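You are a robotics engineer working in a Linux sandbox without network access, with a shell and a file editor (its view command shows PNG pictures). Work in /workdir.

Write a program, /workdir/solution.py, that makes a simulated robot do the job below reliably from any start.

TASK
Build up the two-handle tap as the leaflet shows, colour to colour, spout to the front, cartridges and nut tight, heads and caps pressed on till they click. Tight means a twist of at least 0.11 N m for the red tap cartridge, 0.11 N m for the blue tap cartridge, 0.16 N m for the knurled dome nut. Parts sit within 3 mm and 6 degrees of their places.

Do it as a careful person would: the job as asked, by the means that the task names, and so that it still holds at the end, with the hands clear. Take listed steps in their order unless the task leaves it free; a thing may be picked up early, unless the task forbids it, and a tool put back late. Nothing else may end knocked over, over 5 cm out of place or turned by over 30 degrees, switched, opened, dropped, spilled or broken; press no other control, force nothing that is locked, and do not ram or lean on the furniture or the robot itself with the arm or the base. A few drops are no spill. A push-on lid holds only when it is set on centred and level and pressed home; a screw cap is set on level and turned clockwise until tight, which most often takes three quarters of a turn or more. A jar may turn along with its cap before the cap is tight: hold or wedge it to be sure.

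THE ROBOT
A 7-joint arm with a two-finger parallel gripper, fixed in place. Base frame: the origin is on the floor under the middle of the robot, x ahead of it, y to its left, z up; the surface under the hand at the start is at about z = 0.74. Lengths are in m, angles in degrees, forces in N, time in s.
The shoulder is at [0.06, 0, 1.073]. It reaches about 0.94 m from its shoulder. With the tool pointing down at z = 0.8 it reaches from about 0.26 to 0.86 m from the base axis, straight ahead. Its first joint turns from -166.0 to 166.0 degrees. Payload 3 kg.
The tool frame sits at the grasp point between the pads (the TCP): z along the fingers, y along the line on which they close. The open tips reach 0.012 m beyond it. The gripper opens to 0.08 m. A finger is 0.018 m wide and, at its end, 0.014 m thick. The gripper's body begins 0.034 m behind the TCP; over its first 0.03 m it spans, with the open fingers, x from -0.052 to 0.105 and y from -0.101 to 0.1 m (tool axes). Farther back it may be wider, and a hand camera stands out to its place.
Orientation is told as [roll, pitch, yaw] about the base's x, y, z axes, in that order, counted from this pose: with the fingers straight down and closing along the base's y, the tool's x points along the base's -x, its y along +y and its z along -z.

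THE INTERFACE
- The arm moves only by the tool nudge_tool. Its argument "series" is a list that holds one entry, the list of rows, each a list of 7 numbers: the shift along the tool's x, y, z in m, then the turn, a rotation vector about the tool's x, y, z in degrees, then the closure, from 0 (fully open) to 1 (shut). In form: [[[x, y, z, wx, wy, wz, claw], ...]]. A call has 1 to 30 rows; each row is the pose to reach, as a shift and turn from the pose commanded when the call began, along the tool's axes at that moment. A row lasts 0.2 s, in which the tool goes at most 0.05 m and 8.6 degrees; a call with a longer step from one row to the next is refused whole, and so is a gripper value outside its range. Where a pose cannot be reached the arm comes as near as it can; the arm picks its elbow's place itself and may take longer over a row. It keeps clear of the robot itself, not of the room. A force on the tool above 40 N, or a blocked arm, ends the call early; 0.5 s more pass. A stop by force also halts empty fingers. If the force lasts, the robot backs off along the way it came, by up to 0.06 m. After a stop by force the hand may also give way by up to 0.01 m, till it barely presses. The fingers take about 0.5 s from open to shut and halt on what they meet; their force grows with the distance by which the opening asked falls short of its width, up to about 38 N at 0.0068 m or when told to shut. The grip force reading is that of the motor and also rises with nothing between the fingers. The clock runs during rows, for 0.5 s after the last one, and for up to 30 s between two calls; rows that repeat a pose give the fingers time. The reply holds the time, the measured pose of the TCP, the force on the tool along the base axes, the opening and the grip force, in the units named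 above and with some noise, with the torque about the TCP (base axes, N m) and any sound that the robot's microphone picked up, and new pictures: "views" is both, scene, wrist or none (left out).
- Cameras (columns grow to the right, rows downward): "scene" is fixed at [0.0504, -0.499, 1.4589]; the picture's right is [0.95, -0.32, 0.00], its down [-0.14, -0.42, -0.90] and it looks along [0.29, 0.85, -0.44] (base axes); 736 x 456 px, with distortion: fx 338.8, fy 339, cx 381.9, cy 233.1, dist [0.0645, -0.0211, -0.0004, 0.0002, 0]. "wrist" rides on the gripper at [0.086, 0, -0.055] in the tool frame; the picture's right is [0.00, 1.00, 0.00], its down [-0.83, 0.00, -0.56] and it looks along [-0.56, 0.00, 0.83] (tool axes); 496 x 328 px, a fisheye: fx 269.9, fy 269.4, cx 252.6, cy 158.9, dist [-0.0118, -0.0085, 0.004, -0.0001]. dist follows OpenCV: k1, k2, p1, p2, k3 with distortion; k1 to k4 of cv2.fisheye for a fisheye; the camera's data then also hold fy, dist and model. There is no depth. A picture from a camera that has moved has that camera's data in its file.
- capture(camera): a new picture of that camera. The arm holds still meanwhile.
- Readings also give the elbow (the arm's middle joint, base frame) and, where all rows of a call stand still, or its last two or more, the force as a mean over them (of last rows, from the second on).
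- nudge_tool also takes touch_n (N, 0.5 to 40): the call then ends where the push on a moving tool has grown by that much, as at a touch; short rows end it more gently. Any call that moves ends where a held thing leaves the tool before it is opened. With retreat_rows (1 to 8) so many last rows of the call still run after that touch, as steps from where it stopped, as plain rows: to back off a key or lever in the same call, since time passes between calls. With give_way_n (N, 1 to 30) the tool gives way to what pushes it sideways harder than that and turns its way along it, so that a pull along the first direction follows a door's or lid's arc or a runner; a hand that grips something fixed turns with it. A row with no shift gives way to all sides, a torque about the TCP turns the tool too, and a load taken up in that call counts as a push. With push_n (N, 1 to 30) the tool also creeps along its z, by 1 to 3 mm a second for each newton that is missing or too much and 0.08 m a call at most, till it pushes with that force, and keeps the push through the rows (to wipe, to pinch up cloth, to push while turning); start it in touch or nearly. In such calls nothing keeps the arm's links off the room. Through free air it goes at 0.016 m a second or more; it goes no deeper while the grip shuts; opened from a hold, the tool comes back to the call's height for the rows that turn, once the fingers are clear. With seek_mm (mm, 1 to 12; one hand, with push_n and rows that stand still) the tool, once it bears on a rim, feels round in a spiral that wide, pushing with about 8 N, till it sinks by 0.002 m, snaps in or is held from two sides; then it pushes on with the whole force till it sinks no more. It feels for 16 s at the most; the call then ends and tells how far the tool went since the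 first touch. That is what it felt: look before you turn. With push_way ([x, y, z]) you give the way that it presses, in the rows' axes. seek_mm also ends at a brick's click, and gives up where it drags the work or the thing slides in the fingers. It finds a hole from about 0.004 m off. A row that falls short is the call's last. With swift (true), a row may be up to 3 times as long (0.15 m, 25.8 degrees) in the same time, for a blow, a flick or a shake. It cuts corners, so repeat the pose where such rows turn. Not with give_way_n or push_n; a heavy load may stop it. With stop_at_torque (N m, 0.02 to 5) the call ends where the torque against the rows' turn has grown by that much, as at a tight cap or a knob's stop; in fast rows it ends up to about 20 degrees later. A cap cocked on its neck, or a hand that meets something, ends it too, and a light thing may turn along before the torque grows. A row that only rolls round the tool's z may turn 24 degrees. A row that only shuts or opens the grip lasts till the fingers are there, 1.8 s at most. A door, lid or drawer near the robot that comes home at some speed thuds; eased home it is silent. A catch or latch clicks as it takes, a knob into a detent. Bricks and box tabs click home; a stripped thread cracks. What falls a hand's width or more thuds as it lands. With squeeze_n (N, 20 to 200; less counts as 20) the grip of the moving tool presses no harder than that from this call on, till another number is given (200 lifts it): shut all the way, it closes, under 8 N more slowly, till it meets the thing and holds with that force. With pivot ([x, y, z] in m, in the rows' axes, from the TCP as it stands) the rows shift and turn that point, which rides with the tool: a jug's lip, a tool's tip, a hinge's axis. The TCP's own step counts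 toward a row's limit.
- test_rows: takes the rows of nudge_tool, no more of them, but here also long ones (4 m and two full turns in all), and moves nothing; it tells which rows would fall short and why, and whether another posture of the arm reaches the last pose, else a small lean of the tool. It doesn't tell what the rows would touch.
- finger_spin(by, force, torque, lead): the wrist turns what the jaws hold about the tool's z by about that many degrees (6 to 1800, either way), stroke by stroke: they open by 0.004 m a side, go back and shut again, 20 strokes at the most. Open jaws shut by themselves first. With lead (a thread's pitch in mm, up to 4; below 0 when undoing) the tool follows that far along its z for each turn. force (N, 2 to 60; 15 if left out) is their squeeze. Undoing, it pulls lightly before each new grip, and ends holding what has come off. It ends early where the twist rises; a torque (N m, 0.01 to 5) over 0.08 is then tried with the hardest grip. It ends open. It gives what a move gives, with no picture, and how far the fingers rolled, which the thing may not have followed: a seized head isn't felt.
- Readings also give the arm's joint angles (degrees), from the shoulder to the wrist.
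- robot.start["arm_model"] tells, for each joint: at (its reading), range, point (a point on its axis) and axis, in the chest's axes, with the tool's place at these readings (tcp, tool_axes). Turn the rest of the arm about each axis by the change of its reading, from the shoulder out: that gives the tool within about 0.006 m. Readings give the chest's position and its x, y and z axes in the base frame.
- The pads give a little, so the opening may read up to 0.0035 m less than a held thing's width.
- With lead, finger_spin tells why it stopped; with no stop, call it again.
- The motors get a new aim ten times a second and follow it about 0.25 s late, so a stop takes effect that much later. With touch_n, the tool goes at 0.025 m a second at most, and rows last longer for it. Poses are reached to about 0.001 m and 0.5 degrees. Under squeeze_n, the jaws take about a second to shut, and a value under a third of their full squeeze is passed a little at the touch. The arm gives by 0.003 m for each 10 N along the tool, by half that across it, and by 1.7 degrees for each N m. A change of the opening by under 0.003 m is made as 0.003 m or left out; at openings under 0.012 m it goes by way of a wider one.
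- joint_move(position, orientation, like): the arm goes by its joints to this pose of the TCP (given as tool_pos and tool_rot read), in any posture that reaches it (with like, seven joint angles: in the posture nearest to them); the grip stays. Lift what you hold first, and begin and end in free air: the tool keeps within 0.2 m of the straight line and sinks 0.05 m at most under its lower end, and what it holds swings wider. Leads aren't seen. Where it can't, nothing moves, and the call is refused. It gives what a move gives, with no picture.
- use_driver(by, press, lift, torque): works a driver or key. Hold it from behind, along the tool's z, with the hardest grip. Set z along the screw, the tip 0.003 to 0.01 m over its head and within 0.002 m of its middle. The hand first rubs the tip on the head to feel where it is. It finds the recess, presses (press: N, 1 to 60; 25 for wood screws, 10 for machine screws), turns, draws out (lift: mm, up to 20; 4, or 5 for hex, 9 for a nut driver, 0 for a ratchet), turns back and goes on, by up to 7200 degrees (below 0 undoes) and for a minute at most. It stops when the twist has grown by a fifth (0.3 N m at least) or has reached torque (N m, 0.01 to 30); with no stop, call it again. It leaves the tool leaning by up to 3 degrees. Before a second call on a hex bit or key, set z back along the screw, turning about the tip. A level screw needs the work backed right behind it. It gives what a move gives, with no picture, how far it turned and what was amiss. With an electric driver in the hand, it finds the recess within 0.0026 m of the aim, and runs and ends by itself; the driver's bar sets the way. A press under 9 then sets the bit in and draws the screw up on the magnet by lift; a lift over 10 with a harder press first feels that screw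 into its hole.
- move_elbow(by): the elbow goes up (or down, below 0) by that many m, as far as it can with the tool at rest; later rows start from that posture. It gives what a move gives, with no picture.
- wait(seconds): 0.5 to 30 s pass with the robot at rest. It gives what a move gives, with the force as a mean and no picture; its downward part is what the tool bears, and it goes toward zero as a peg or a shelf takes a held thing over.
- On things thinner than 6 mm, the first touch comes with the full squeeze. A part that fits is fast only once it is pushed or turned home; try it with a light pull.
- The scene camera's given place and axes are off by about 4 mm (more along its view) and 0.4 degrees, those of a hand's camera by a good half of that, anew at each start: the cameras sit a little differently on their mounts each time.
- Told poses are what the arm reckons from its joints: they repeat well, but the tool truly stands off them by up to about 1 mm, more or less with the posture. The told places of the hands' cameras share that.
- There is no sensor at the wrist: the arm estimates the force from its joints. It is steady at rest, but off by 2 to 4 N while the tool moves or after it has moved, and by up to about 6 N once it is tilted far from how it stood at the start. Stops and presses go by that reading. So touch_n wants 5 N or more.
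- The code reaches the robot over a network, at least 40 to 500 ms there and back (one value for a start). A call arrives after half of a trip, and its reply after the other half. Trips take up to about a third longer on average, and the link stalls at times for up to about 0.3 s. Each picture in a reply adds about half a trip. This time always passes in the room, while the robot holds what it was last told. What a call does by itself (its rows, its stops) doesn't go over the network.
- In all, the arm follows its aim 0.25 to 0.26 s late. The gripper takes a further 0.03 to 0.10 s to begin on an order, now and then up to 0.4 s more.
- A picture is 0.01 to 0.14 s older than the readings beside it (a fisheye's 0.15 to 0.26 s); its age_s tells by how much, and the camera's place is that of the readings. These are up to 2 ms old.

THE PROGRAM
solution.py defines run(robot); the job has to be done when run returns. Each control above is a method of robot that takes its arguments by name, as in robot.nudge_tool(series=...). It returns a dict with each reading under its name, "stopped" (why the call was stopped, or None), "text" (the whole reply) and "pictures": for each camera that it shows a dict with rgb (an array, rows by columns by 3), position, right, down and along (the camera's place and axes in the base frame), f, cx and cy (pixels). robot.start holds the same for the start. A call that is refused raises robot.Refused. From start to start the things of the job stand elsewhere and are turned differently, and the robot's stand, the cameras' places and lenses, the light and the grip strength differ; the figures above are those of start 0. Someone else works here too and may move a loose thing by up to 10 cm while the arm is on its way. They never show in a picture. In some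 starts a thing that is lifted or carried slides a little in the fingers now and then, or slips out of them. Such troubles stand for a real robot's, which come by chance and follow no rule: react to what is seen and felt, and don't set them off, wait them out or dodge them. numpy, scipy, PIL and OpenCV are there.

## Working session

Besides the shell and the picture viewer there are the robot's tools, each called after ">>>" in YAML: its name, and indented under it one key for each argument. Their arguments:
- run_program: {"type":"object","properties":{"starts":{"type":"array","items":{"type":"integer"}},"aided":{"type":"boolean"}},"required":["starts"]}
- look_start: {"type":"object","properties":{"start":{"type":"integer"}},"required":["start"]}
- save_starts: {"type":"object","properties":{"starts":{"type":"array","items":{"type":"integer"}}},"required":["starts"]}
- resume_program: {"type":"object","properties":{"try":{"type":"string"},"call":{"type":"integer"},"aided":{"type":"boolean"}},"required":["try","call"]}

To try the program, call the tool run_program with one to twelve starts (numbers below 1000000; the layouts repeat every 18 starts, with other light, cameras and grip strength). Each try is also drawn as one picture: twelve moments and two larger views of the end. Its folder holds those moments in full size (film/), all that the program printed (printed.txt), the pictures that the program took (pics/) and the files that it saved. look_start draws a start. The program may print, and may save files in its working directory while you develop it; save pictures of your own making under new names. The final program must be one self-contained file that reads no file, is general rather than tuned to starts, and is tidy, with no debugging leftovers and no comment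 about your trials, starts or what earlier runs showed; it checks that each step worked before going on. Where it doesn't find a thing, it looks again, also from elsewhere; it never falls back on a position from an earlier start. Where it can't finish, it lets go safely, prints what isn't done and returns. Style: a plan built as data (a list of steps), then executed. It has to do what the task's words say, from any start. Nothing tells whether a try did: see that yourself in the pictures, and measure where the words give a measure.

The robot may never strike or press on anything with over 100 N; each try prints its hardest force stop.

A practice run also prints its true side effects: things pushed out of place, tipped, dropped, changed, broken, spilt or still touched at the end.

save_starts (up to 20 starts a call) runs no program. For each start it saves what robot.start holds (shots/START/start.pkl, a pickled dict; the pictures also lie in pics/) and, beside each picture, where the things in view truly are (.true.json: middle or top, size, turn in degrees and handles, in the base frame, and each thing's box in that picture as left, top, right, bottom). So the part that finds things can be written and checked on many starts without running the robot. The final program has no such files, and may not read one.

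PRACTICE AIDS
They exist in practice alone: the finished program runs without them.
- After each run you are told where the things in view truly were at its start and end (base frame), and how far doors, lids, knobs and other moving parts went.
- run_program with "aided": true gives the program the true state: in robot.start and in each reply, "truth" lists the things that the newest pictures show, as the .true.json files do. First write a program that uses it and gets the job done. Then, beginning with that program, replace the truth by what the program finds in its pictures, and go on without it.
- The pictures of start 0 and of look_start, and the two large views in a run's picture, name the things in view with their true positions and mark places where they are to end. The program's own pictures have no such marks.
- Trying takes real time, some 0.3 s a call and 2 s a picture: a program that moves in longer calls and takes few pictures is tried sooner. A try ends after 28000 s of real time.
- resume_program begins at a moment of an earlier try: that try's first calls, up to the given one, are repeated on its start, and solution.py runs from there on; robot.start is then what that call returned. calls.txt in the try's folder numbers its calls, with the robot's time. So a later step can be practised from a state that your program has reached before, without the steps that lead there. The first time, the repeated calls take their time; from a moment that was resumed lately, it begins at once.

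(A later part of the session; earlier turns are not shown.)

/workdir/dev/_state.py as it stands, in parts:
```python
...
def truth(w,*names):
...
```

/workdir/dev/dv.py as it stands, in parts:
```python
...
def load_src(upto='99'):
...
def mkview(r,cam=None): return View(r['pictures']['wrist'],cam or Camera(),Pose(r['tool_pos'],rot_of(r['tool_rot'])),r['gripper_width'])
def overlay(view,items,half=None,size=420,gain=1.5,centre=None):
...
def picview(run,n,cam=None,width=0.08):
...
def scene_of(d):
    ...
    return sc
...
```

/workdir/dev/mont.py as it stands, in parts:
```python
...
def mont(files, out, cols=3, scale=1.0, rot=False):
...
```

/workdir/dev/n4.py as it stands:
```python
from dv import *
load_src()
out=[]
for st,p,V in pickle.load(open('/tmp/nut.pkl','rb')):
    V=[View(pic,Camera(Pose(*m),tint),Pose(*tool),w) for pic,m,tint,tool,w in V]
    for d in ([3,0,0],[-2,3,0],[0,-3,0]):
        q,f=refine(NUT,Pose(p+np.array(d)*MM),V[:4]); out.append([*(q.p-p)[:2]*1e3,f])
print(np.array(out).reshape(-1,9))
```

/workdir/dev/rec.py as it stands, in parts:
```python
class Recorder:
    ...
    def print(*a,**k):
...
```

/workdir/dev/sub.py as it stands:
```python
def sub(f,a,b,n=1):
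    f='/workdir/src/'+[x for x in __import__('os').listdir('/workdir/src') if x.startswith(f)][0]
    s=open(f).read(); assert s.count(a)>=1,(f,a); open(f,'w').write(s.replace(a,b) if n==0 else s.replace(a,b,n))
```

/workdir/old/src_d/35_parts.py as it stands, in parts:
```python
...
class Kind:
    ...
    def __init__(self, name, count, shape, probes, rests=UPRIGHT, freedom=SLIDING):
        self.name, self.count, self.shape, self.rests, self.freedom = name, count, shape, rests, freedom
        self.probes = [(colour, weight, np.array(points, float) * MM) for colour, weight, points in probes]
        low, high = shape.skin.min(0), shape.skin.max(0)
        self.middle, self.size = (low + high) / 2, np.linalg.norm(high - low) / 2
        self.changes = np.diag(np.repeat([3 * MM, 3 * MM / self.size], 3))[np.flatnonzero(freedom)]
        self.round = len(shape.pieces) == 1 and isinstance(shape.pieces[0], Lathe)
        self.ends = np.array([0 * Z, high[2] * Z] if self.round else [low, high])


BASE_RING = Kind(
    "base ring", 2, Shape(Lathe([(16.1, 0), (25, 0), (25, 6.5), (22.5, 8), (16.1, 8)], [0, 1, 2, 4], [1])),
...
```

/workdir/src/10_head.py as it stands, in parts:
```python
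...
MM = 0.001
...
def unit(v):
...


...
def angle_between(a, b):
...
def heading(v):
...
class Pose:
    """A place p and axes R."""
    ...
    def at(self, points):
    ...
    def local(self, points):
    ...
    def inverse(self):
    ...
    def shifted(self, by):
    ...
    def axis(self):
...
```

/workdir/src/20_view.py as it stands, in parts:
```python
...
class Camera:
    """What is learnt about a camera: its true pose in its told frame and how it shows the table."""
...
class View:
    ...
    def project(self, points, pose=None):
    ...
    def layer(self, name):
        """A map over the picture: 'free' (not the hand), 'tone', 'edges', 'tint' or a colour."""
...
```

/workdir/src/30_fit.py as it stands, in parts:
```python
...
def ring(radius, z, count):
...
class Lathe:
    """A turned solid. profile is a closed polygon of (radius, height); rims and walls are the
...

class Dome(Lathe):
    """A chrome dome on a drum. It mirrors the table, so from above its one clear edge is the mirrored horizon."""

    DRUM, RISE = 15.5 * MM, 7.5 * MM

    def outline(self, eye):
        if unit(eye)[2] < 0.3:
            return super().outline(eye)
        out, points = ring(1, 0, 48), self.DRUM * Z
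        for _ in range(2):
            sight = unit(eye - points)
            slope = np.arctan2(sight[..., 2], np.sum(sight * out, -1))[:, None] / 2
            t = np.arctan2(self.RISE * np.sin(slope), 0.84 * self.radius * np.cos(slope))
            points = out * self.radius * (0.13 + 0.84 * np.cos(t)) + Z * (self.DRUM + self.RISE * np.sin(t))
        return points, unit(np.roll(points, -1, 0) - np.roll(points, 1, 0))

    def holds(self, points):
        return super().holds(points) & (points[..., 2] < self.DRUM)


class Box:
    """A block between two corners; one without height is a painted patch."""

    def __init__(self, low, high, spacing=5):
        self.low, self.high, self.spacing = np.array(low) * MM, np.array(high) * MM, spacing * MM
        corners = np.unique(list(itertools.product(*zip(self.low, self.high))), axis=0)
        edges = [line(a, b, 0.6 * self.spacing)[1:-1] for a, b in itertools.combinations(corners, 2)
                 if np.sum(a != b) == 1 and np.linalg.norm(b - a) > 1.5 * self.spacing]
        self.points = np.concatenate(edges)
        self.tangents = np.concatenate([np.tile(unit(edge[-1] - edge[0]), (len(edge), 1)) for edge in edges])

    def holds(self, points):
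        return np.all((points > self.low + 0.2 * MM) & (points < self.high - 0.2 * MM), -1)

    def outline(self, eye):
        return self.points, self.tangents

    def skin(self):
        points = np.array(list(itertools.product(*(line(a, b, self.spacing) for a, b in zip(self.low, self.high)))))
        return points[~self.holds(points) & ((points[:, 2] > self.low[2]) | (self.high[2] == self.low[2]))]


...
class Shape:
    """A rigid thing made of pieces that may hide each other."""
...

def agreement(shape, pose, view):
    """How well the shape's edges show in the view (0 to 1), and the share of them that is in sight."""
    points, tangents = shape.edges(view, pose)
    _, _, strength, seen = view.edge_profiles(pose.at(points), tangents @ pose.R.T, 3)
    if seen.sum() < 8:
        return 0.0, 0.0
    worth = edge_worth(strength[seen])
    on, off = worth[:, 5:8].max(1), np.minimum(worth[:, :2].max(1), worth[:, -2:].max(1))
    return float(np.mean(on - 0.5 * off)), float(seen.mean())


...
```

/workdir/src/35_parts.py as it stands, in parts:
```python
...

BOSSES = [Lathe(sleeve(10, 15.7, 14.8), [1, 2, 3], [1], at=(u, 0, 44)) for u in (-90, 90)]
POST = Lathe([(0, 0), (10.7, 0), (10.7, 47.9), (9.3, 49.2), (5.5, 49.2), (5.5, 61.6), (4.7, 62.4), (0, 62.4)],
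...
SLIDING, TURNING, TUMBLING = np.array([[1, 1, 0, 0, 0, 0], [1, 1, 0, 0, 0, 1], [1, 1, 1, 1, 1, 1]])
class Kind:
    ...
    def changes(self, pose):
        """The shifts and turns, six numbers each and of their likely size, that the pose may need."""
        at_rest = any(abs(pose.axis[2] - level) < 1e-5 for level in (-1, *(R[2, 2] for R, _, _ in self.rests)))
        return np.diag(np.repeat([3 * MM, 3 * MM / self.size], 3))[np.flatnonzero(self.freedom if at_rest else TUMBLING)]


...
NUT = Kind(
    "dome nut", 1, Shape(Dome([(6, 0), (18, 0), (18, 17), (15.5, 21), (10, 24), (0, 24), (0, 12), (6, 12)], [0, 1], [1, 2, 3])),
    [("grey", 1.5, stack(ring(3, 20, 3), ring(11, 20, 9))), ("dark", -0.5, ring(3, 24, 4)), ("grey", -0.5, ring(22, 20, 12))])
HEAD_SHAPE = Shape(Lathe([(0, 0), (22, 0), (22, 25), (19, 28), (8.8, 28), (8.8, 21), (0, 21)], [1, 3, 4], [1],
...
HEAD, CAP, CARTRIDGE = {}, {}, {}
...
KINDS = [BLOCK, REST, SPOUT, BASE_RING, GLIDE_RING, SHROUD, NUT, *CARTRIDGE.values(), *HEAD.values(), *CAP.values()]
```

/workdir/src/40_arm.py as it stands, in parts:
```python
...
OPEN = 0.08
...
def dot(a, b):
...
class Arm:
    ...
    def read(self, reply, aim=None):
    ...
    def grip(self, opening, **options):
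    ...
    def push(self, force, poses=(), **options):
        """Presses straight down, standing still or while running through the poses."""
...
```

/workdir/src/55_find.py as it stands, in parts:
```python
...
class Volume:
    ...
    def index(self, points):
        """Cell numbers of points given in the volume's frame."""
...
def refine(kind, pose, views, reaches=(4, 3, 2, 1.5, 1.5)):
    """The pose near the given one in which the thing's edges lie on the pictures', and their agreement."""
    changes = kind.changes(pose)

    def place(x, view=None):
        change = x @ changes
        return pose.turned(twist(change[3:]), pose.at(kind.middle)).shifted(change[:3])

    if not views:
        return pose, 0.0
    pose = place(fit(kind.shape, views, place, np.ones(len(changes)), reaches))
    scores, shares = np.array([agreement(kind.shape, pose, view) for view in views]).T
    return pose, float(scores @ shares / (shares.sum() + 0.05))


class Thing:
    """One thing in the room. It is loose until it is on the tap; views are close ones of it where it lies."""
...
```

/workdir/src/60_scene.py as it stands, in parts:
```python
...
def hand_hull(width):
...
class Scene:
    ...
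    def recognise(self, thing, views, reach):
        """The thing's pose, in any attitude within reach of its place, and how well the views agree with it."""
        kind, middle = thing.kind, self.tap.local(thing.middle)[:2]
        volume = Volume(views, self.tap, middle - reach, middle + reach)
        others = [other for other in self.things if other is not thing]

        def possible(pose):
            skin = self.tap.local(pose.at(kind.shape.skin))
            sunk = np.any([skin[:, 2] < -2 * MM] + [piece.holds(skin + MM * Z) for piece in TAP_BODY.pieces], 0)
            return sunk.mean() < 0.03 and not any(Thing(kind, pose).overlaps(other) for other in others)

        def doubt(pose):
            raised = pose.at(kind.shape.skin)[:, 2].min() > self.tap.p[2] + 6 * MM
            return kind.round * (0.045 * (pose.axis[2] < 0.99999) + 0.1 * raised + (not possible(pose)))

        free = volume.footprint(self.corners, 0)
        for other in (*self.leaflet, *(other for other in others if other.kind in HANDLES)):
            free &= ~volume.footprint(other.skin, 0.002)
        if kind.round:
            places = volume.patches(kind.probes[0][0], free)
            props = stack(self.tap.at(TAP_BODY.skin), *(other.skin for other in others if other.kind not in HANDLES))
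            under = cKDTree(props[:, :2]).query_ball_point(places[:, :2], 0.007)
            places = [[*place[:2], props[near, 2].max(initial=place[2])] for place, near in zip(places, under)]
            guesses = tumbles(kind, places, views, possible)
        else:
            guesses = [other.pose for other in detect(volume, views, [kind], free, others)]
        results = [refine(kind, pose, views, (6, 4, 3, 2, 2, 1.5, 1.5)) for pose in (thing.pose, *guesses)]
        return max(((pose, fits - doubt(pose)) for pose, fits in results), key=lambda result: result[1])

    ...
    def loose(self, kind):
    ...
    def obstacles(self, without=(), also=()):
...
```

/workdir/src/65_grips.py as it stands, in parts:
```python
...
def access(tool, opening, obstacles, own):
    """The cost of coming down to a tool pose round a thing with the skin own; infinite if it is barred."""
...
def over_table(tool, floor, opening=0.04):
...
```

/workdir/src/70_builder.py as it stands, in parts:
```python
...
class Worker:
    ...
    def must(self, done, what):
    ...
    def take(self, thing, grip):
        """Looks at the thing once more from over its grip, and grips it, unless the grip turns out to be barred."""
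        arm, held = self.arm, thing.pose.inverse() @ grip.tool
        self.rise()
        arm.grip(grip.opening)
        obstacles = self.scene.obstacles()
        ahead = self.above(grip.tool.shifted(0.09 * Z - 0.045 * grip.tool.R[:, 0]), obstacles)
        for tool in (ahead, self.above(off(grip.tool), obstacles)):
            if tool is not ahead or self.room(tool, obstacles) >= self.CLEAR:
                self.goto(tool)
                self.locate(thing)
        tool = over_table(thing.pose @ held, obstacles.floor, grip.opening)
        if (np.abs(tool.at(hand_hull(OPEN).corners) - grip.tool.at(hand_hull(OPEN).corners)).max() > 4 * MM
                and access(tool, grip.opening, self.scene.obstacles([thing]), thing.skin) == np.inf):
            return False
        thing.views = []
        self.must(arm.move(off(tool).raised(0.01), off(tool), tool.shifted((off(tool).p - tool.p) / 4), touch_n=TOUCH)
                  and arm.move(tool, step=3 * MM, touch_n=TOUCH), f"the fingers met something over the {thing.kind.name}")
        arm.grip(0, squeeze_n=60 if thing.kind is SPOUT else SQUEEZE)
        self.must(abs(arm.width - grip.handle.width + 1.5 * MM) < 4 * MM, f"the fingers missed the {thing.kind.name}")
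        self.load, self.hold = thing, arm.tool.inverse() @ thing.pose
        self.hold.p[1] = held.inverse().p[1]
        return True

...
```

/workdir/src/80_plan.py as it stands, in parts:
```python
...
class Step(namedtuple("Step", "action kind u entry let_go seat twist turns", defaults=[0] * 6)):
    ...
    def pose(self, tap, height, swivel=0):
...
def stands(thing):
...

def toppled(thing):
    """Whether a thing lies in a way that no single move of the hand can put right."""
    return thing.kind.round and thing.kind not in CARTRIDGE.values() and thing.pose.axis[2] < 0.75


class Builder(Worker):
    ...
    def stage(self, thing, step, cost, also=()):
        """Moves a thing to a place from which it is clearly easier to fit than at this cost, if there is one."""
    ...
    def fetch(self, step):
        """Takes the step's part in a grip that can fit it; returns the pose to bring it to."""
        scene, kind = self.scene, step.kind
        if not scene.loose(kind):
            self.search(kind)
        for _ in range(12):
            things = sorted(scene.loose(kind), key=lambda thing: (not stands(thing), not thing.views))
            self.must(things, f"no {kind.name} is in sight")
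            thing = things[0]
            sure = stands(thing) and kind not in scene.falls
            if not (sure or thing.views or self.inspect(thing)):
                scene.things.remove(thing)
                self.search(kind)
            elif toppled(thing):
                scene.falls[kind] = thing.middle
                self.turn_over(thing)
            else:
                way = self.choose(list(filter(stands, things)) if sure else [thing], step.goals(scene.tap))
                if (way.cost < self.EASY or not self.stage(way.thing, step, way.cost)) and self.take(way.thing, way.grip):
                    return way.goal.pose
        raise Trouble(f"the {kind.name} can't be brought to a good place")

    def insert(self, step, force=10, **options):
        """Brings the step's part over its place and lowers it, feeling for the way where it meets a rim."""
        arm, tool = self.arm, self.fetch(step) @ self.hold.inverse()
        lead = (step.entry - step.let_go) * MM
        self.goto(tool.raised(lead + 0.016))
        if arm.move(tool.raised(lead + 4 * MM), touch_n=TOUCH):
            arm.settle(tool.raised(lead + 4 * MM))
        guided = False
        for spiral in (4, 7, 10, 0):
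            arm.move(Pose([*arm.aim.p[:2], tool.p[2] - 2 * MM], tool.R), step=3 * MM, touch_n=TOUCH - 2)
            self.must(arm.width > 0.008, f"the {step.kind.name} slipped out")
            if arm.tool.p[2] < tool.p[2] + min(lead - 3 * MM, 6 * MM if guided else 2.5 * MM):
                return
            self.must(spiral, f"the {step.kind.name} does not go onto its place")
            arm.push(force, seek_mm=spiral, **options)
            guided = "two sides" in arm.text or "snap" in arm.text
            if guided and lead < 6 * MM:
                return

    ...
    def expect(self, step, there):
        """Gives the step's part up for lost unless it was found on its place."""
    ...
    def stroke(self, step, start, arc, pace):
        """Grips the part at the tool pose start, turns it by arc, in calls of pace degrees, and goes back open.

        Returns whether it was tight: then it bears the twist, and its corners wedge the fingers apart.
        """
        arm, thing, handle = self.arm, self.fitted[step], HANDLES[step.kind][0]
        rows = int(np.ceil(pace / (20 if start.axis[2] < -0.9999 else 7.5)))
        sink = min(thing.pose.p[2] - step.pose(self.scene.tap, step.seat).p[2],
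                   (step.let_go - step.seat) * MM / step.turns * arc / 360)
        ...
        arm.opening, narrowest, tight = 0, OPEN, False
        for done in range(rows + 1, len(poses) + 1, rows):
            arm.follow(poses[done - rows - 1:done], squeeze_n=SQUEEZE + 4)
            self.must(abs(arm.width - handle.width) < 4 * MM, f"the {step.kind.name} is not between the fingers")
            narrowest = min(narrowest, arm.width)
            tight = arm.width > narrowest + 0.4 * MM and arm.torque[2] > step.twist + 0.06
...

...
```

```bash
cd /workdir/dev; cat > e3.py <<'E'
from sub import sub
s=open('/workdir/src/30_fit.py').read()
a=s.index('class Dome(Lathe):'); b=s.index('class Box:')
s=s[:a]+s[b:]
s=s.replace('''def agreement(shape, pose, view):''','''class Mirror(Shape):
    """A chrome turned thing. It shows only where it mirrors the room and not the table, so the mirrored horizon is its edge.

    facets are the (radius, height) and the slope of the normal, in degrees, along its outside.
    """

    AROUND = ring(1, 0, 60)

    def __init__(self, piece, facets):
        super().__init__(piece)
        radius, height, slope = np.transpose(facets)[..., None, None]
        self.points = (radius * self.AROUND + height * Z) * MM
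        self.normals = np.cos(np.radians(slope)) * self.AROUND + np.sin(np.radians(slope)) * Z

    def edges(self, view, pose):
        sight = unit(pose.local(view.pose.p) - self.points)
        rise = (2 * np.maximum(dot(sight, self.normals), 0)[..., None] * self.normals - sight) @ pose.R[2]
        grid = np.dstack([rise, self.points])
        steps = np.diff(grid, axis=0, append=grid[-1:]), np.roll(grid, -1, 1) - grid
        points, tangents = [], []
        for step, other in itertools.permutations(steps):
            crossed = rise * (rise + step[..., 0]) < 0
            step, other = step[crossed], other[crossed]
            points.append((grid[crossed] - step * (rise[crossed] / step[:, 0])[:, None])[:, 1:])
            tangents.append(unit((other * step[:, :1] - step * other[:, :1])[:, 1:] / MM ** 2))
        return tuple(map(np.concatenate, zip((np.concatenate(points), np.concatenate(tangents)), super().edges(view, pose))))


def agreement(shape, pose, view):''')
open('/workdir/src/30_fit.py','w').write(s)
sub('35','''    "dome nut", 1, Shape(Dome([(6, 0), (18, 0), (18, 17), (15.5, 21), (10, 24), (0, 24), (0, 12), (6, 12)], [0, 1], [1, 2, 3])),
''','''    "dome nut", 1, Mirror(Lathe([(6, 0), (18, 0), (18, 17), (15.5, 21), (10, 24), (0, 24), (0, 12), (6, 12)], [0], []),
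                          [(18, 0, -90), *((18, z, 0) for z in range(0, 16, 2)), *dome(2.3, 15.5, 15.1, 7.5)]),
''')
sub('35','''BOSSES = ''','''def dome(radius, height, wider, higher):
    """Facets of a quarter of an ellipse about (radius, height)."""
    return [(radius + wider * np.cos(t), height + higher * np.sin(t), heading([higher * np.cos(t), wider * np.sin(t)]))
            for t in np.linspace(0, np.pi / 2, 14)]


BOSSES = ''')
sub('55','''    changes = kind.changes(pose)
''','''    changes = kind.changes(pose)
''')
sub('35','''        return np.diag(np.repeat([3 * MM, 3 * MM / self.size], 3))[np.flatnonzero(self.freedom if at_rest else TUMBLING)]
''','''        changes = np.diag(np.repeat([3 * MM, 3 * MM / self.size], 3))
        if self.round and not at_rest:
            changes[3:, 3:] = changes[3:, 3:] @ pose.R.T
            return changes[:5]
        return changes[np.flatnonzero(self.freedom if at_rest else TUMBLING)]
''')
E
python e3.py; cat > j1.py <<'E'
from dv import *
load_src()
I=pickle.load(open('/workdir/data/insp.pkl','rb'))
ims=[]
def show(sc,V,thing,reach,truth):
    global results
    res=[]
    import builtins
    old=globals()['refine']
    def spy(*a,**k):
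        o=old(*a,**k); res.append(o); return o
    globals()['refine']=spy
    t0=time.time(); pose,f=sc.recognise(thing,V,reach); globals()['refine']=old
    print('tilt',round(angle_between(pose.axis,Z)),'true',truth and truth['tilt'],'err',truth and (pose.at(thing.kind.middle)-truth['centre'])*1e3,round(f,2),[(round(angle_between(p.axis,Z)),round(x,2)) for p,x in sorted(res,key=lambda r:-r[1])],f'{time.time()-t0:.0f}s')
    for v in V: ims.append(overlay(v,[(thing.kind.shape,pose)],size=240))
    ims.extend([np.zeros((240,240,3),np.uint8)]*(4-len(V)))
for i in map(int,sys.argv[1:]):
    e=I[i]; sc=scene_of(e['state']); cam=Camera(Pose(*e['state']['mount']),e['state']['tint']); V=[mkview(r,cam) for r in e['reps']]
    kind={k.name:k for k in KINDS}[e['name']]
    old=[t for t in sc.things if t.kind is kind and t.loose and np.linalg.norm((t.middle-e['aim'])[:2])<0.05]
    thing=old[0] if old else Thing(kind,Pose([*e['aim'][:2],sc.tap.p[2]]))
    print(i,e['name'],end=' '); show(sc,V,thing,kind.size+(0.09 if e['wide'] else 0.04),e['truth'])
d=pickle.load(open('s27.pkl','rb')); sc=scene_of(d); cam=Camera(Pose(*d['mount']),d['tint'])
for ns,wd,p in (((1032,1036,1040,1044),0.046,[0.58,0.36]),((971,975,979,984),0,[0.3,0.5])):
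    nut=sc.loose(NUT)[0]; nut.pose=Pose([*p,0.74]); show(sc,[picview('047_start27',n,cam,wd) for n in ns],nut,0.065,None)
mont(ims,'m.png',8)
E
OMP_NUM_THREADS=1 python j1.py 137 138 139 140 141 142
```

```text
137 dome nut tilt 25 true 90 err [0.35 2.38 2.03] 0.47 [(25, 0.51), (85, 0.5), (86, 0.5), (88, 0.49), (18, 0.41), (19, 0.41), (0, 0.4), (0, 0.39), (0, 0.37), (0, 0.33), (180, 0.32), (180, 0.31), (180, 0.29)] 7s
138 dome nut tilt 87 true 90 err [1.45 0.03 0.55] 0.47 [(87, 0.52), (16, 0.5), (90, 0.47), (101, 0.42), (21, 0.35), (180, 0.32), (0, 0.31), (21, 0.3), (0, 0.28), (180, 0.27), (25, 0.26), (180, 0.24), (0, 0.21)] 3s
139 dome nut tilt 87 true 90 err [ 1.49 -0.19  0.79] 0.48 [(87, 0.53), (87, 0.52), (87, 0.52), (18, 0.5), (22, 0.5), (24, 0.49), (0, 0.37), (0, 0.36), (0, 0.35), (180, 0.34), (180, 0.34), (180, 0.29), (0, 0.29)] 6s
140 dome nut tilt 88 true 90 err [1.67 0.06 0.7 ] 0.45 [(88, 0.5), (23, 0.48), (23, 0.47), (25, 0.47), (86, 0.47), (24, 0.46), (99, 0.42), (180, 0.32), (180, 0.27), (0, 0.27), (180, 0.26), (0, 0.2), (0, 0.19)] 3s
141 dome nut tilt 85 true 90 err [ 1.23  0.76 -0.03] 0.42 [(85, 0.47), (85, 0.46), (85, 0.46), (95, 0.35), (23, 0.35), (20, 0.34), (23, 0.33), (0, 0.3), (180, 0.25), (180, 0.25), (180, 0.23), (0, 0.23), (0, 0.22)] 1s
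142 dome nut tilt 86 true 90 err [0.44 0.78 0.12] 0.5 [(86, 0.55), (86, 0.54), (86, 0.54), (95, 0.42), (19, 0.4), (19, 0.39), (19, 0.32), (0, 0.29), (0, 0.29), (0, 0.29), (180, 0.27), (180, 0.27), (180, 0.17)] 1s
tilt 180 true None err None 0.59 [(180, 0.64), (180, 0.64), (24, 0.54), (21, 0.49), (20, 0.45), (0, 0.29), (0, 0.29), (103, 0.28), (100, 0.27), (91, 0.25), (0, 0.24), (0, 0.24), (180, 0.16)] 1s
tilt 180 true None err None 0.67 [(180, 0.72), (25, 0.58), (22, 0.55), (29, 0.54), (0, 0.34), (102, 0.33), (100, 0.31), (99, 0.3), (180, 0.28), (0, 0.26), (180, 0.26), (0, 0.25), (0, 0.25)] 3s
```

View /workdir/dev/m.png

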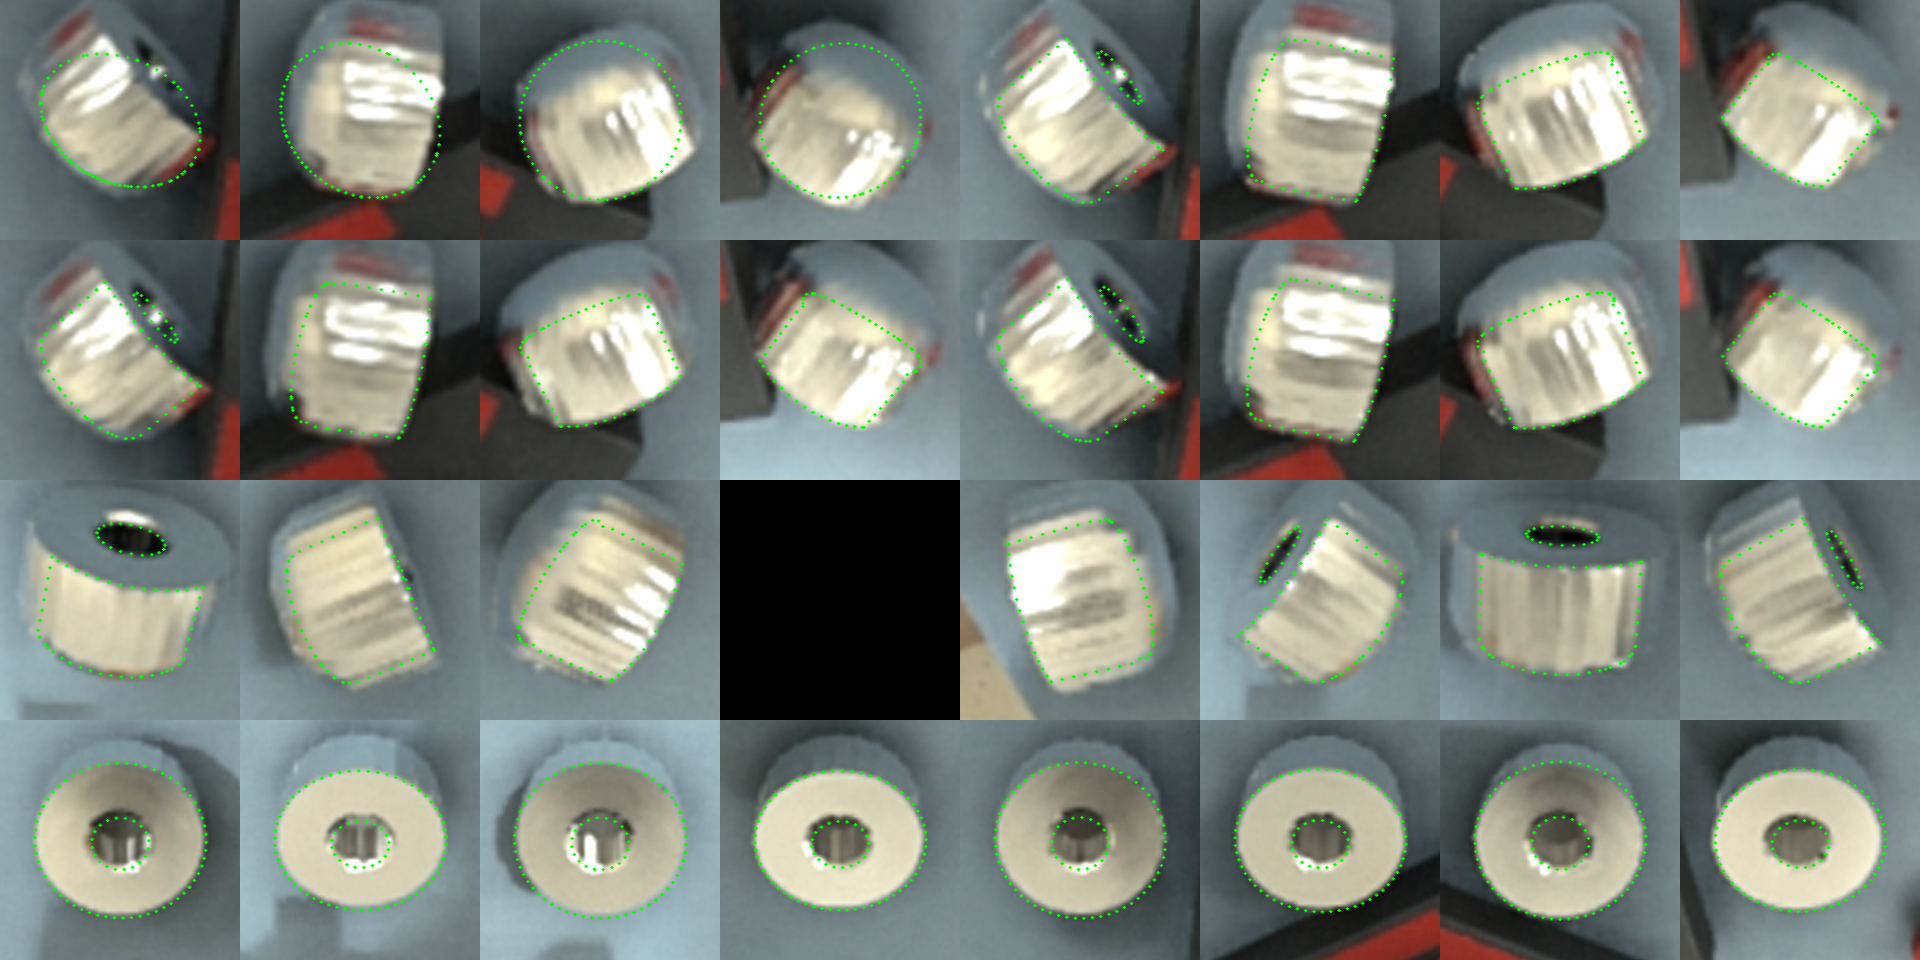

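```bash
cd /workdir/dev; cat > e4.py <<'E'
from sub import sub
sub('30','''- sight) @ pose.R[2]
''','''- sight) @ pose.R[2] + 0.08
''')
sub('35','''*((18, z, 0) for z in range(0, 16, 2)), *dome''','''*((18, z, 0) for z in range(0, 17, 2)), *dome''')
E
python e4.py; cat > j2.py <<'E'
s=open('j1.py').read()
s=s.replace("ims=[]","""ims=[]
def contrast(shape,pose,view,f):
    px=view.project(pose.at(shape.edges(view,pose)[0])); m=np.zeros(view.rgb.shape[:2],np.uint8)
    cv2.fillConvexPoly(m,cv2.convexHull(np.int32(px*8)),1,shift=3)
    k=int(np.ptp(px,axis=0).max()*0.12)*2+1; o=cv2.dilate(m,np.ones((k,k)))-m; L=f(view); fr=view.layer('free')
    return (L*m*fr).sum()/((m*fr).sum()+1)-(L*o*fr).sum()/((o*fr).sum()+1)
F=[lambda v:v.layer('grey'),lambda v:1-v.layer('table'),lambda v:(1-v.layer('table'))*(1-v.layer('dark'))]
""").replace("round(x,2)) for p,x in sorted(res,key=lambda r:-r[1])]","round(x,2),*[int(100*np.mean([contrast(thing.kind.shape,p,v,g) for v in V])) for g in F]) for p,x in sorted(res,key=lambda r:-r[1])[:9]]")
exec(s)
E
OMP_NUM_THREADS=1 python j2.py 137 138 139 140 141 142
```

```text
137 dome nut tilt 86 true 90 err [2.2  0.12 0.65] 0.48 [(86, 0.53, 55, 47, 68), (90, 0.52, 52, 43, 64), (25, 0.51, 47, 42, 58), (15, 0.51, 43, 40, 60), (21, 0.5, 40, 39, 56), (86, 0.48, 44, 41, 61), (0, 0.41, 28, 26, 39), (0, 0.4, 28, 26, 38), (0, 0.36, 0, 27, 28)] 9s
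138 dome nut tilt 89 true 90 err [ 0.83  0.57 -0.39] 0.51 [(89, 0.55, 55, 46, 65), (87, 0.54, 57, 47, 67), (18, 0.5, 45, 44, 61), (18, 0.5, 38, 39, 55), (21, 0.49, 33, 35, 52), (21, 0.43, 49, 42, 55), (99, 0.4, 47, 40, 55), (180, 0.32, 45, 45, 60), (0, 0.27, -3, 11, 12)] 4s
139 dome nut tilt 87 true 90 err [ 1.31 -0.    0.29] 0.52 [(87, 0.57, 53, 45, 66), (87, 0.57, 53, 45, 66), (85, 0.55, 57, 49, 69), (24, 0.5, 41, 39, 56), (24, 0.5, 42, 40, 57), (22, 0.5, 39, 38, 55), (0, 0.39, 23, 22, 34), (0, 0.38, 24, 23, 34), (0, 0.37, 31, 29, 37)] 8s
140 dome nut tilt 88 true 90 err [ 1.15  0.24 -0.25] 0.49 [(88, 0.53, 57, 49, 68), (88, 0.52, 57, 49, 69), (24, 0.47, 51, 47, 61), (24, 0.47, 50, 47, 61), (23, 0.47, 50, 46, 61), (20, 0.46, 50, 46, 60), (98, 0.42, 46, 40, 54), (180, 0.32, 46, 46, 58), (0, 0.29, -7, 2, 0)] 4s
141 dome nut tilt 86 true 90 err [ 1.45  0.31 -0.41] 0.45 [(86, 0.5, 66, 67, 66), (86, 0.49, 66, 67, 66), (85, 0.49, 66, 67, 65), (94, 0.36, 63, 63, 65), (24, 0.33, 67, 67, 66), (18, 0.33, 66, 66, 65), (20, 0.32, 65, 65, 64), (0, 0.28, 44, 44, 42), (180, 0.25, 57, 57, 56)] 1s
142 dome nut tilt 86 true 90 err [ 0.5   0.85 -0.28] 0.51 [(86, 0.56, 75, 76, 75), (86, 0.56, 76, 76, 75), (86, 0.56, 75, 76, 75), (89, 0.45, 73, 73, 75), (20, 0.38, 67, 67, 66), (20, 0.38, 67, 67, 66), (20, 0.38, 64, 64, 63), (0, 0.29, 48, 48, 47), (0, 0.29, 48, 48, 47)] 1s
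tilt 180 true None err None 0.59 [(180, 0.64, 93, 93, 90), (180, 0.64, 93, 93, 90), (12, 0.54, 77, 77, 75), (10, 0.53, 78, 79, 76), (21, 0.48, 54, 55, 51), (0, 0.29, 49, 49, 46), (0, 0.29, 49, 49, 46), (97, 0.27, 46, 46, 42), (102, 0.27, 48, 48, 45)] 2s
tilt 180 true None err None 0.67 [(180, 0.72, 88, 88, 88), (25, 0.58, 48, 49, 48), (11, 0.55, 68, 69, 67), (22, 0.53, 47, 47, 45), (100, 0.34, 36, 36, 34), (0, 0.33, 44, 44, 38), (98, 0.33, 34, 34, 34), (180, 0.28, 24, 12, 10), (0, 0.28, 0, 10, -7)] 3s
```

```bash
cd /workdir/dev; cat > e5.py <<'E'
from sub import sub
sub('60','''        def doubt(pose):
            raised = pose.at(kind.shape.skin)[:, 2].min() > self.tap.p[2] + 6 * MM
            return kind.round * (0.045 * (pose.axis[2] < 0.99999) + 0.1 * raised + (not possible(pose)))
''','''        def steady(pose):
            skin = pose.at(kind.shape.skin)
            borne = skin[:, 2] < min(skin[:, 2].min() + 1.5 * MM, self.tap.p[2] + 4 * MM)
            feet = np.float32(skin - pose.at(kind.middle))[borne | (around.query(skin)[0] < 3.5 * MM), :2] / MM
            return len(feet) and cv2.pointPolygonTest(cv2.convexHull(feet), (0, 0), True) > -4

        def doubt(pose):
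            return kind.round * (0.045 * (pose.axis[2] < 0.99999) + 0.15 * (not steady(pose)) + (not possible(pose)))
''')
sub('60','''        others = [other for other in self.things if other is not thing]

''','''        others, around = [other for other in self.things if other is not thing], cKDTree(self.obstacles([thing]).points)

''')
sub('60','''        return max(((pose''','''        print([(round(angle_between(p.axis,Z)),round(f-doubt(p),2)) for p,f in sorted(results,key=lambda r:doubt(r[0])-r[1])[:7]]) #DBG
        return max(((pose''')
E
python e5.py; sed -i 's/,\[(round(angle_between(p.axis,Z)),round(x,2)) for p,x in sorted(res,key=lambda r:-r\[1\])\]//' j1.py; OMP_NUM_THREADS=1 python j1.py 137 138 139 140 141 142 2 4 22 25 29 30 31 42 125 127 128 129 130 131 133 134; OMP_NUM_THREADS=1 python n4.py
```

```text
137 dome nut [(86, np.float64(0.48)), (90, np.float64(0.48)), (25, np.float64(0.47)), (15, np.float64(0.47)), (21, np.float64(0.45)), (86, np.float64(0.44)), (0, np.float64(0.36))]
tilt 86 true 90 err [2.2  0.12 0.65] 0.48 7s
138 dome nut [(89, np.float64(0.51)), (87, np.float64(0.5)), (18, np.float64(0.45)), (21, np.float64(0.45)), (21, np.float64(0.38)), (99, np.float64(0.36)), (18, np.float64(0.31))]
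tilt 89 true 90 err [ 0.83  0.57 -0.39] 0.51 4s
139 dome nut [(87, np.float64(0.52)), (87, np.float64(0.52)), (85, np.float64(0.5)), (24, np.float64(0.46)), (24, np.float64(0.46)), (22, np.float64(0.45)), (0, np.float64(0.37))]
tilt 87 true 90 err [ 1.31 -0.    0.29] 0.52 7s
140 dome nut [(88, np.float64(0.49)), (88, np.float64(0.47)), (24, np.float64(0.42)), (24, np.float64(0.42)), (23, np.float64(0.42)), (20, np.float64(0.41)), (98, np.float64(0.37))]
tilt 88 true 90 err [ 1.15  0.24 -0.25] 0.49 4s
141 dome nut [(86, np.float64(0.45)), (86, np.float64(0.45)), (85, np.float64(0.44)), (94, np.float64(0.31)), (0, np.float64(0.28)), (0, np.float64(0.23)), (180, np.float64(0.21))]
tilt 86 true 90 err [ 1.45  0.31 -0.41] 0.45 1s
142 dome nut [(86, np.float64(0.51)), (86, np.float64(0.51)), (86, np.float64(0.51)), (89, np.float64(0.41)), (0, np.float64(0.29)), (0, np.float64(0.29)), (0, np.float64(0.28))]
tilt 86 true 90 err [ 0.5   0.85 -0.28] 0.51 1s
2 red cartridge [(102, np.float64(0.56)), (102, np.float64(0.54)), (0, np.float64(0.41)), (0, np.float64(0.4)), (102, np.float64(0.4)), (75, np.float64(0.34)), (102, np.float64(0.3))]
tilt 102 true 102 err [-0.43 -0.26 -0.6 ] 0.56 1s
4 red cartridge [(102, np.float64(0.58)), (102, np.float64(0.58)), (102, np.float64(0.58)), (59, np.float64(0.44)), (102, np.float64(0.41)), (0, np.float64(0.38)), (71, np.float64(0.34))]
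tilt 102 true 102 err [-0.02  0.38 -2.14] 0.58 1s
22 blue cartridge [(0, np.float64(0.66)), (0, np.float64(0.38)), (66, np.float64(0.27)), (102, np.float64(0.26)), (102, np.float64(0.25)), (102, np.float64(0.24)), (76, np.float64(0.14))]
tilt 0 true 0 err [ 0.07 -0.43 -0.73] 0.66 1s
25 red cap [(0, np.float64(0.7)), (0, np.float64(0.7)), (0, np.float64(0.7)), (0, np.float64(0.7)), (51, np.float64(0.6)), (70, np.float64(0.59)), (70, np.float64(0.59))]
tilt 0 true 0 err [ 0.45  0.07 -0.19] 0.7 2s
29 blue head [(180, np.float64(0.56)), (180, np.float64(0.56)), (180, np.float64(0.56)), (0, np.float64(0.47)), (0, np.float64(0.47)), (0, np.float64(0.47)), (0, np.float64(0.47))]
tilt 180 true 180 err [-0.52  0.51 -1.11] 0.56 8s
30 blue head [(180, np.float64(0.47)), (180, np.float64(0.47)), (180, np.float64(0.47)), (180, np.float64(0.47)), (0, np.float64(0.44)), (0, np.float64(0.44)), (0, np.float64(0.44))]
tilt 180 true 180 err [ 0.31 -0.71 -1.11] 0.47 2s
31 blue head [(0, np.float64(0.56)), (0, np.float64(0.56)), (180, np.float64(0.29)), (180, np.float64(0.28)), (180, np.float64(0.26)), (94, np.float64(0.23)), (92, np.float64(0.23))]
tilt 0 true 0 err [ 0.01 -0.32 -1.11] 0.56 2s
42 glide ring [(0, np.float64(0.73)), (0, np.float64(0.73)), (87, np.float64(0.3)), (0, np.float64(0.29)), (93, np.float64(0.29)), (96, np.float64(0.28)), (27, np.float64(0.28))]
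tilt 0 true 0 err [0.47 0.5  0.58] 0.73 6s
125 base ring [(0, np.float64(0.69)), (0, np.float64(0.69)), (0, np.float64(0.69)), (0, np.float64(0.69)), (23, np.float64(0.3)), (23, np.float64(0.28)), (22, np.float64(0.28))]
tilt 0 true 0 err [ 0.32  1.01 -0.26] 0.69 5s
127 base ring [(22, np.float64(0.68)), (22, np.float64(0.68)), (22, np.float64(0.68)), (89, np.float64(0.23)), (93, np.float64(0.23)), (93, np.float64(0.22)), (0, np.float64(0.21))]
tilt 22 true 23 err [1.   1.14 0.14] 0.68 9s
128 base ring [(0, np.float64(0.68)), (0, np.float64(0.68)), (0, np.float64(0.68)), (0, np.float64(0.68)), (16, np.float64(0.32)), (17, np.float64(0.31)), (19, np.float64(0.27))]
tilt 0 true 0 err [ 0.34  0.9  -0.26] 0.68 4s
129 red cartridge [(102, np.float64(0.61)), (102, np.float64(0.61)), (102, np.float64(0.47)), (0, np.float64(0.36)), (0, np.float64(0.36)), (102, np.float64(0.34)), (0, np.float64(0.33))]
tilt 102 true 102 err [-0.03  0.25  0.32] 0.61 2s
130 red cartridge [(102, np.float64(0.6)), (102, np.float64(0.6)), (0, np.float64(0.39)), (0, np.float64(0.38)), (102, np.float64(0.36)), (102, np.float64(0.36)), (0, np.float64(0.32))]
tilt 102 true 101 err [0.93 0.64 0.32] 0.6 2s
131 red cartridge [(0, np.float64(0.61)), (0, np.float64(0.61)), (102, np.float64(0.29)), (102, np.float64(0.25)), (102, np.float64(0.2)), (75, np.float64(0.12)), (70, np.float64(0.1))]
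tilt 0 true 0 err [-0.19  0.37 -0.51] 0.61 1s
133 red cap [(0, np.float64(0.7)), (0, np.float64(0.7)), (0, np.float64(0.7)), (0, np.float64(0.7)), (48, np.float64(0.58)), (83, np.float64(0.54)), (83, np.float64(0.54))]
tilt 0 true 0 err [ 0.18  0.59 -0.01] 0.7 2s
134 glide ring [(0, np.float64(0.74)), (0, np.float64(0.74)), (0, np.float64(0.74)), (0, np.float64(0.32)), (29, np.float64(0.26)), (27, np.float64(0.26)), (88, np.float64(0.26))]
tilt 0 true 0 err [ 0.55 -0.22  0.58] 0.74 6s
[(180, np.float64(0.59)), (180, np.float64(0.59)), (12, np.float64(0.34)), (10, np.float64(0.33)), (21, np.float64(0.29)), (0, np.float64(0.29)), (0, np.float64(0.29))]
tilt 180 true None err None 0.59 2s
[(180, np.float64(0.67)), (25, np.float64(0.39)), (11, np.float64(0.36)), (22, np.float64(0.33)), (0, np.float64(0.33)), (0, np.float64(0.25)), (180, np.float64(0.24))]
tilt 180 true None err None 0.67 4s
[[ 1.01 -0.31  0.72  0.98 -0.3   0.72  0.98 -0.33  0.72]
 [ 0.55  0.3   0.73  0.52  0.32  0.73  0.54  0.29  0.73]
 [ 0.59 -0.09  0.72  0.58 -0.08  0.72  0.58 -0.09  0.72]
 [ 0.38 -1.34  0.61  0.33 -1.3   0.61  0.35 -1.35  0.61]
 [ 1.18 -0.73  0.67  1.16 -0.71  0.67  1.16 -0.74  0.67]
 [ 0.04  0.24  0.7   0.02  0.25  0.7   0.04  0.23  0.7 ]
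 [ 0.27 -0.52  0.7   0.23 -0.49  0.7   0.26 -0.54  0.7 ]
 [-0.15  1.29  0.63 -0.19  1.33  0.63 -0.19  1.29  0.63]
 [ 0.85  0.49  0.67  0.83  0.51  0.67  0.85  0.49  0.67]
 [ 0.9  -1.98  0.58  0.87 -1.95  0.58  0.88 -2.    0.58]
 [-0.27 -0.15  0.66 -0.3  -0.13  0.66 -0.29 -0.17  0.66]
 [ 0.63 -0.05  0.64  0.6  -0.    0.63  0.62 -0.05  0.64]
 [-0.52 -0.96  0.69 -0.56 -0.95  0.69 -0.54 -0.97  0.69]
 [ 0.68  0.1   0.66  0.64  0.11  0.66  0.65  0.09  0.66]
 [ 1.12 -0.34  0.71  1.06 -0.29  0.71  1.1  -0.34  0.71]
 [ 0.32 -0.39  0.63  0.28 -0.36  0.63  0.3  -0.4   0.63]
 [ 0.03 -0.11  0.67  0.01 -0.1   0.67  0.02 -0.13  0.67]
 [ 0.51  0.08  0.6   0.35  0.14  0.59  0.43 -0.1   0.61]
 [ 1.17 -0.62  0.5   1.11 -0.53  0.5   1.11 -0.62  0.5 ]]
```

```bash
cd /workdir/dev; sed -i '/#DBG/d' ../src/60_scene.py; cat > e6.py <<'E'
from sub import sub
sub('70','''        arm, held = self.arm, thing.pose.inverse() @ grip.tool
''','''        arm, planned, held = self.arm, Thing(thing.kind, thing.pose), thing.pose.inverse() @ grip.tool
''')
sub('70','''        if (np.abs(tool.at(hand_hull(OPEN).corners) - grip.tool.at(hand_hull(OPEN).corners)).max() > 4 * MM
                and access(tool, grip.opening, self.scene.obstacles([thing]), thing.skin) == np.inf):
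            return False
''','''        if access(tool, grip.opening, self.scene.obstacles([thing]), thing.skin) == np.inf:
            if np.abs(thing.skin - planned.skin).max() > 2.5 * MM:
                return False
            tool = over_table(grip.tool.shifted(thing.middle - planned.middle), obstacles.floor, grip.opening)
''')
sub('80','''def toppled(thing):
    """Whether a thing lies in a way that no single move of the hand can put right."""
    return thing.kind.round and thing.kind not in CARTRIDGE.values() and thing.pose.axis[2] < 0.75
''','''def askew(thing):
    """Whether a squat thing, which is fitted from upright only, does not stand."""
    return thing.kind.round and thing.kind not in CARTRIDGE.values() and not stands(thing)
''')
sub('80','''            elif toppled(thing):
''','''            elif askew(thing) and thing.pose.axis[2] < 0.75:
''')
sub('80','''                if (way.cost < self.EASY or not self.stage(way.thing, step, way.cost)) and self.take(way.thing, way.grip):
''','''                cost = way.cost + 20 * askew(thing)
                if (cost < self.EASY or not self.stage(way.thing, step, cost)) and self.take(way.thing, way.grip):
''')
sub('80','''            arm.push(force, seek_mm=spiral, **options)
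''','''            arm.push(force, seek_mm=spiral, **options)
            self.must(np.linalg.norm((arm.tool.p - tool.p)[:2]) < 6.5 * MM, f"the {step.kind.name} slid off its place")
''')
sub('80','''            self.must(abs(arm.width - handle.width) < 4 * MM, f"the {step.kind.name} is not between the fingers")
''','''            self.expect(step, abs(arm.width - handle.width) < 4 * MM)
''')
E
python e6.py; cd ..; grep -h "seek_mm" runs/04[2-6]*/trace.txt | sed 's/.*seek_mm=/seek/; s/ t[0-9.]* p/ p/; s/ r\[.*j\[[^]]*\]//' | cut -c1-260 | head -40
```

```text
seek4 p[0.6816, 0.1315, 0.8277] mean force: [-0.59, 0.23, 10.37] | the tool went since the first touch: [-0.0001, 0.0, -0.0003] | stopped in row 8: it sank and bears again, or is held from two sides; the commanded pose is now the measured one
seek4 p[0.4002, 0.6249, 0.861] mean force: [1.67, 0.36, 6.88] | the tool went since the first touch: [0.0, 0.0, -0.0003] | stopped in row 8: it sank and bears again, or is held from two sides; the commanded pose is now the measured one
seek4 p[0.3103, 0.6243, 0.8672] mean force: [0.85, -3.0, 9.82] | the tool went since the first touch: [-0.0001, -0.0004, -0.0045] | heard: snap | stopped in row 8: it sank and bears again, or is held from two sides; the commanded pose is now the measured one
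seek4 p[0.4905, 0.6254, 0.8671] mean force: [0.39, -2.56, 10.17] | the tool went since the first touch: [0.0, -0.0003, -0.0044] | heard: snap | stopped in row 8: it sank and bears again, or is held from two sides; the commanded pose is now the measured one
seek4 p[0.3499, 0.5751, 0.8583] mean force: [0.61, 0.17, 6.98] | the tool went since the first touch: [0.0, 0.0001, -0.0001] | stopped in row 8: it sank and bears again, or is held from two sides; the commanded pose is now the measured one
seek4 p[0.4397, 0.5749, 0.8435] mean force: [0.54, -2.75, 10.22] | the tool went since the first touch: [-0.0002, -0.0003, -0.0108] | heard: snap | stopped in row 8: it sank and bears again, or is held from two sides; the commanded pose is now the measured one
seek4 p[0.2593, 0.5736, 0.8667] mean force: [-0.11, -1.7, 8.76] | the tool went since the first touch: [-0.0005, -0.0016, -0.0012] | heard: snap | stopped in row 8: it sank and bears again, or is held from two sides; the commanded pose is now the measured one
seek4 p[0.6822, 0.1314, 0.8216] mean force: [0.92, -0.5, 8.11] | the tool went since the first touch: [0.001, 0.0004, -0.0011] | stopped in row 8: it sank and bears again, or is held from two sides; the commanded pose is now the measured one
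seek4 p[0.5543, 0.2572, 0.8243] mean force: [0.9, -0.5, 8.47] | the tool went since the first touch: [-0.0002, -0.0006, -0.0003] | stopped in row 8: it sank and bears again, or is held from two sides; the commanded pose is now the measured one
seek4 p[0.6155, 0.1925, 0.8487] mean force: [0.09, 0.03, 7.94] | the tool went since the first touch: [-0.0029, -0.002, -0.0106] | stopped in row 8: it sank and bears again, or is held from two sides; the commanded pose is now the measured one
seek4 squeeze_n=60 p[0.5542, 0.2578, 0.8449] mean force: [-0.81, 0.28, 10.56] | the tool went since the first touch: [-0.0012, 0.0002, -0.0123] | heard: snap | stopped in row 8: it sank and bears again, or is held from two sides; the commanded pose is now the 
seek4 squeeze_n=60 p[0.6824, 0.1315, 0.8436] mean force: [-1.74, 1.37, 8.73] | the tool went since the first touch: [0.0004, 0.0003, -0.0064] | heard: snap | stopped in row 8: it sank and bears again, or is held from two sides; the commanded pose is now the me
seek4 squeeze_n=60 p[0.5544, 0.2574, 0.8675] mean force: [-0.48, -0.15, 10.54] | the tool went since the first touch: [-0.0014, -0.0012, -0.0032] | stopped in row 8: it sank and bears again, or is held from two sides; the commanded pose is now the measured one
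seek4 p[0.4006, 0.5268, 0.8556] mean force: [0.49, -1.53, 6.56] | the tool went since the first touch: [0.0005, 0.0023, -0.0037]
seek4 squeeze_n=60 p[0.3102, 0.5249, 0.8441] mean force: [-0.09, -2.03, 10.9] | the tool went since the first touch: [0.0001, 0.0, -0.0089] | heard: snap | stopped in row 8: it sank and bears again, or is held from two sides; the commanded pose is now the meas
seek4 squeeze_n=60 p[0.4906, 0.5249, 0.8446] mean force: [-0.46, -2.89, 7.75] | the tool went since the first touch: [-0.0001, 0.0, -0.0099] | heard: snap | stopped in row 8: the force on the tool passed its limit at 42 N (the readings are from after the stop)
seek4 squeeze_n=60 p[0.3106, 0.5242, 0.8671] mean force: [-0.22, -2.07, 8.28] | the tool went since the first touch: [0.0004, -0.0011, -0.0011] | heard: snap | stopped in row 8: it sank and bears again, or is held from two sides; the commanded pose is now the 
seek4 p[0.3105, 0.6257, 0.7971] mean force: [-0.09, -0.3, 4.03] | the tool went since the first touch: [0.0004, -0.0004, -0.015] | stopped in row 8: it sank and bears again, or is held from two sides; the commanded pose is now the measured one
seek4 p[0.4402, 0.6249, 0.8272] mean force: [0.2, -0.8, 8.77] | the tool went since the first touch: [0.0, 0.0, -0.0001] | stopped in row 8: it sank and bears again, or is held from two sides; the commanded pose is now the measured one
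seek4 p[0.3505, 0.6256, 0.8596] mean force: [1.68, -0.13, 7.52] | the tool went since the first touch: [0.0, 0.0, -0.0002] | stopped in row 8: it sank and bears again, or is held from two sides; the commanded pose is now the measured one
seek4 squeeze_n=60 p[0.2605, 0.6251, 0.8457] mean force: [1.06, -2.05, 10.77] | the tool went since the first touch: [0.0, -0.0001, -0.0095] | heard: snap | stopped in row 8: it sank and bears again, or is held from two sides; the commanded pose is now the mea
seek4 squeeze_n=60 p[0.4406, 0.6253, 0.8493] mean force: [1.79, 0.41, 7.35] | the tool went since the first touch: [-0.0002, -0.0007, -0.0011] | stopped in row 8: it sank and bears again, or is held from two sides; the commanded pose is now the measured one
seek4 p[0.3998, 0.6223, 0.86] mean force: [0.22, 0.9, 7.08] | the tool went since the first touch: [-0.0003, -0.0033, -0.0001] | stopped in row 8: it sank and bears again, or is held from two sides; the commanded pose is now the measured one
seek4 squeeze_n=60 p[0.3102, 0.6257, 0.845] mean force: [-0.96, -0.1, 10.34] | the tool went since the first touch: [0.0, -0.0005, -0.0092] | heard: snap | stopped in row 8: it sank and bears again, or is held from two sides; the commanded pose is now the meas
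seek4 squeeze_n=60 p[0.4901, 0.6258, 0.8451] mean force: [-1.7, -0.69, 9.21] | the tool went since the first touch: [-0.0002, 0.0, -0.01] | heard: snap | stopped in row 8: it sank and bears again, or is held from two sides; the commanded pose is now the measur
seek4 squeeze_n=60 p[0.3101, 0.6249, 0.8675] mean force: [-1.58, -1.62, 9.48] | the tool went since the first touch: [-0.0002, -0.0007, -0.0044] | heard: snap | stopped in row 8: it sank and bears again, or is held from two sides; the commanded pose is now the
```

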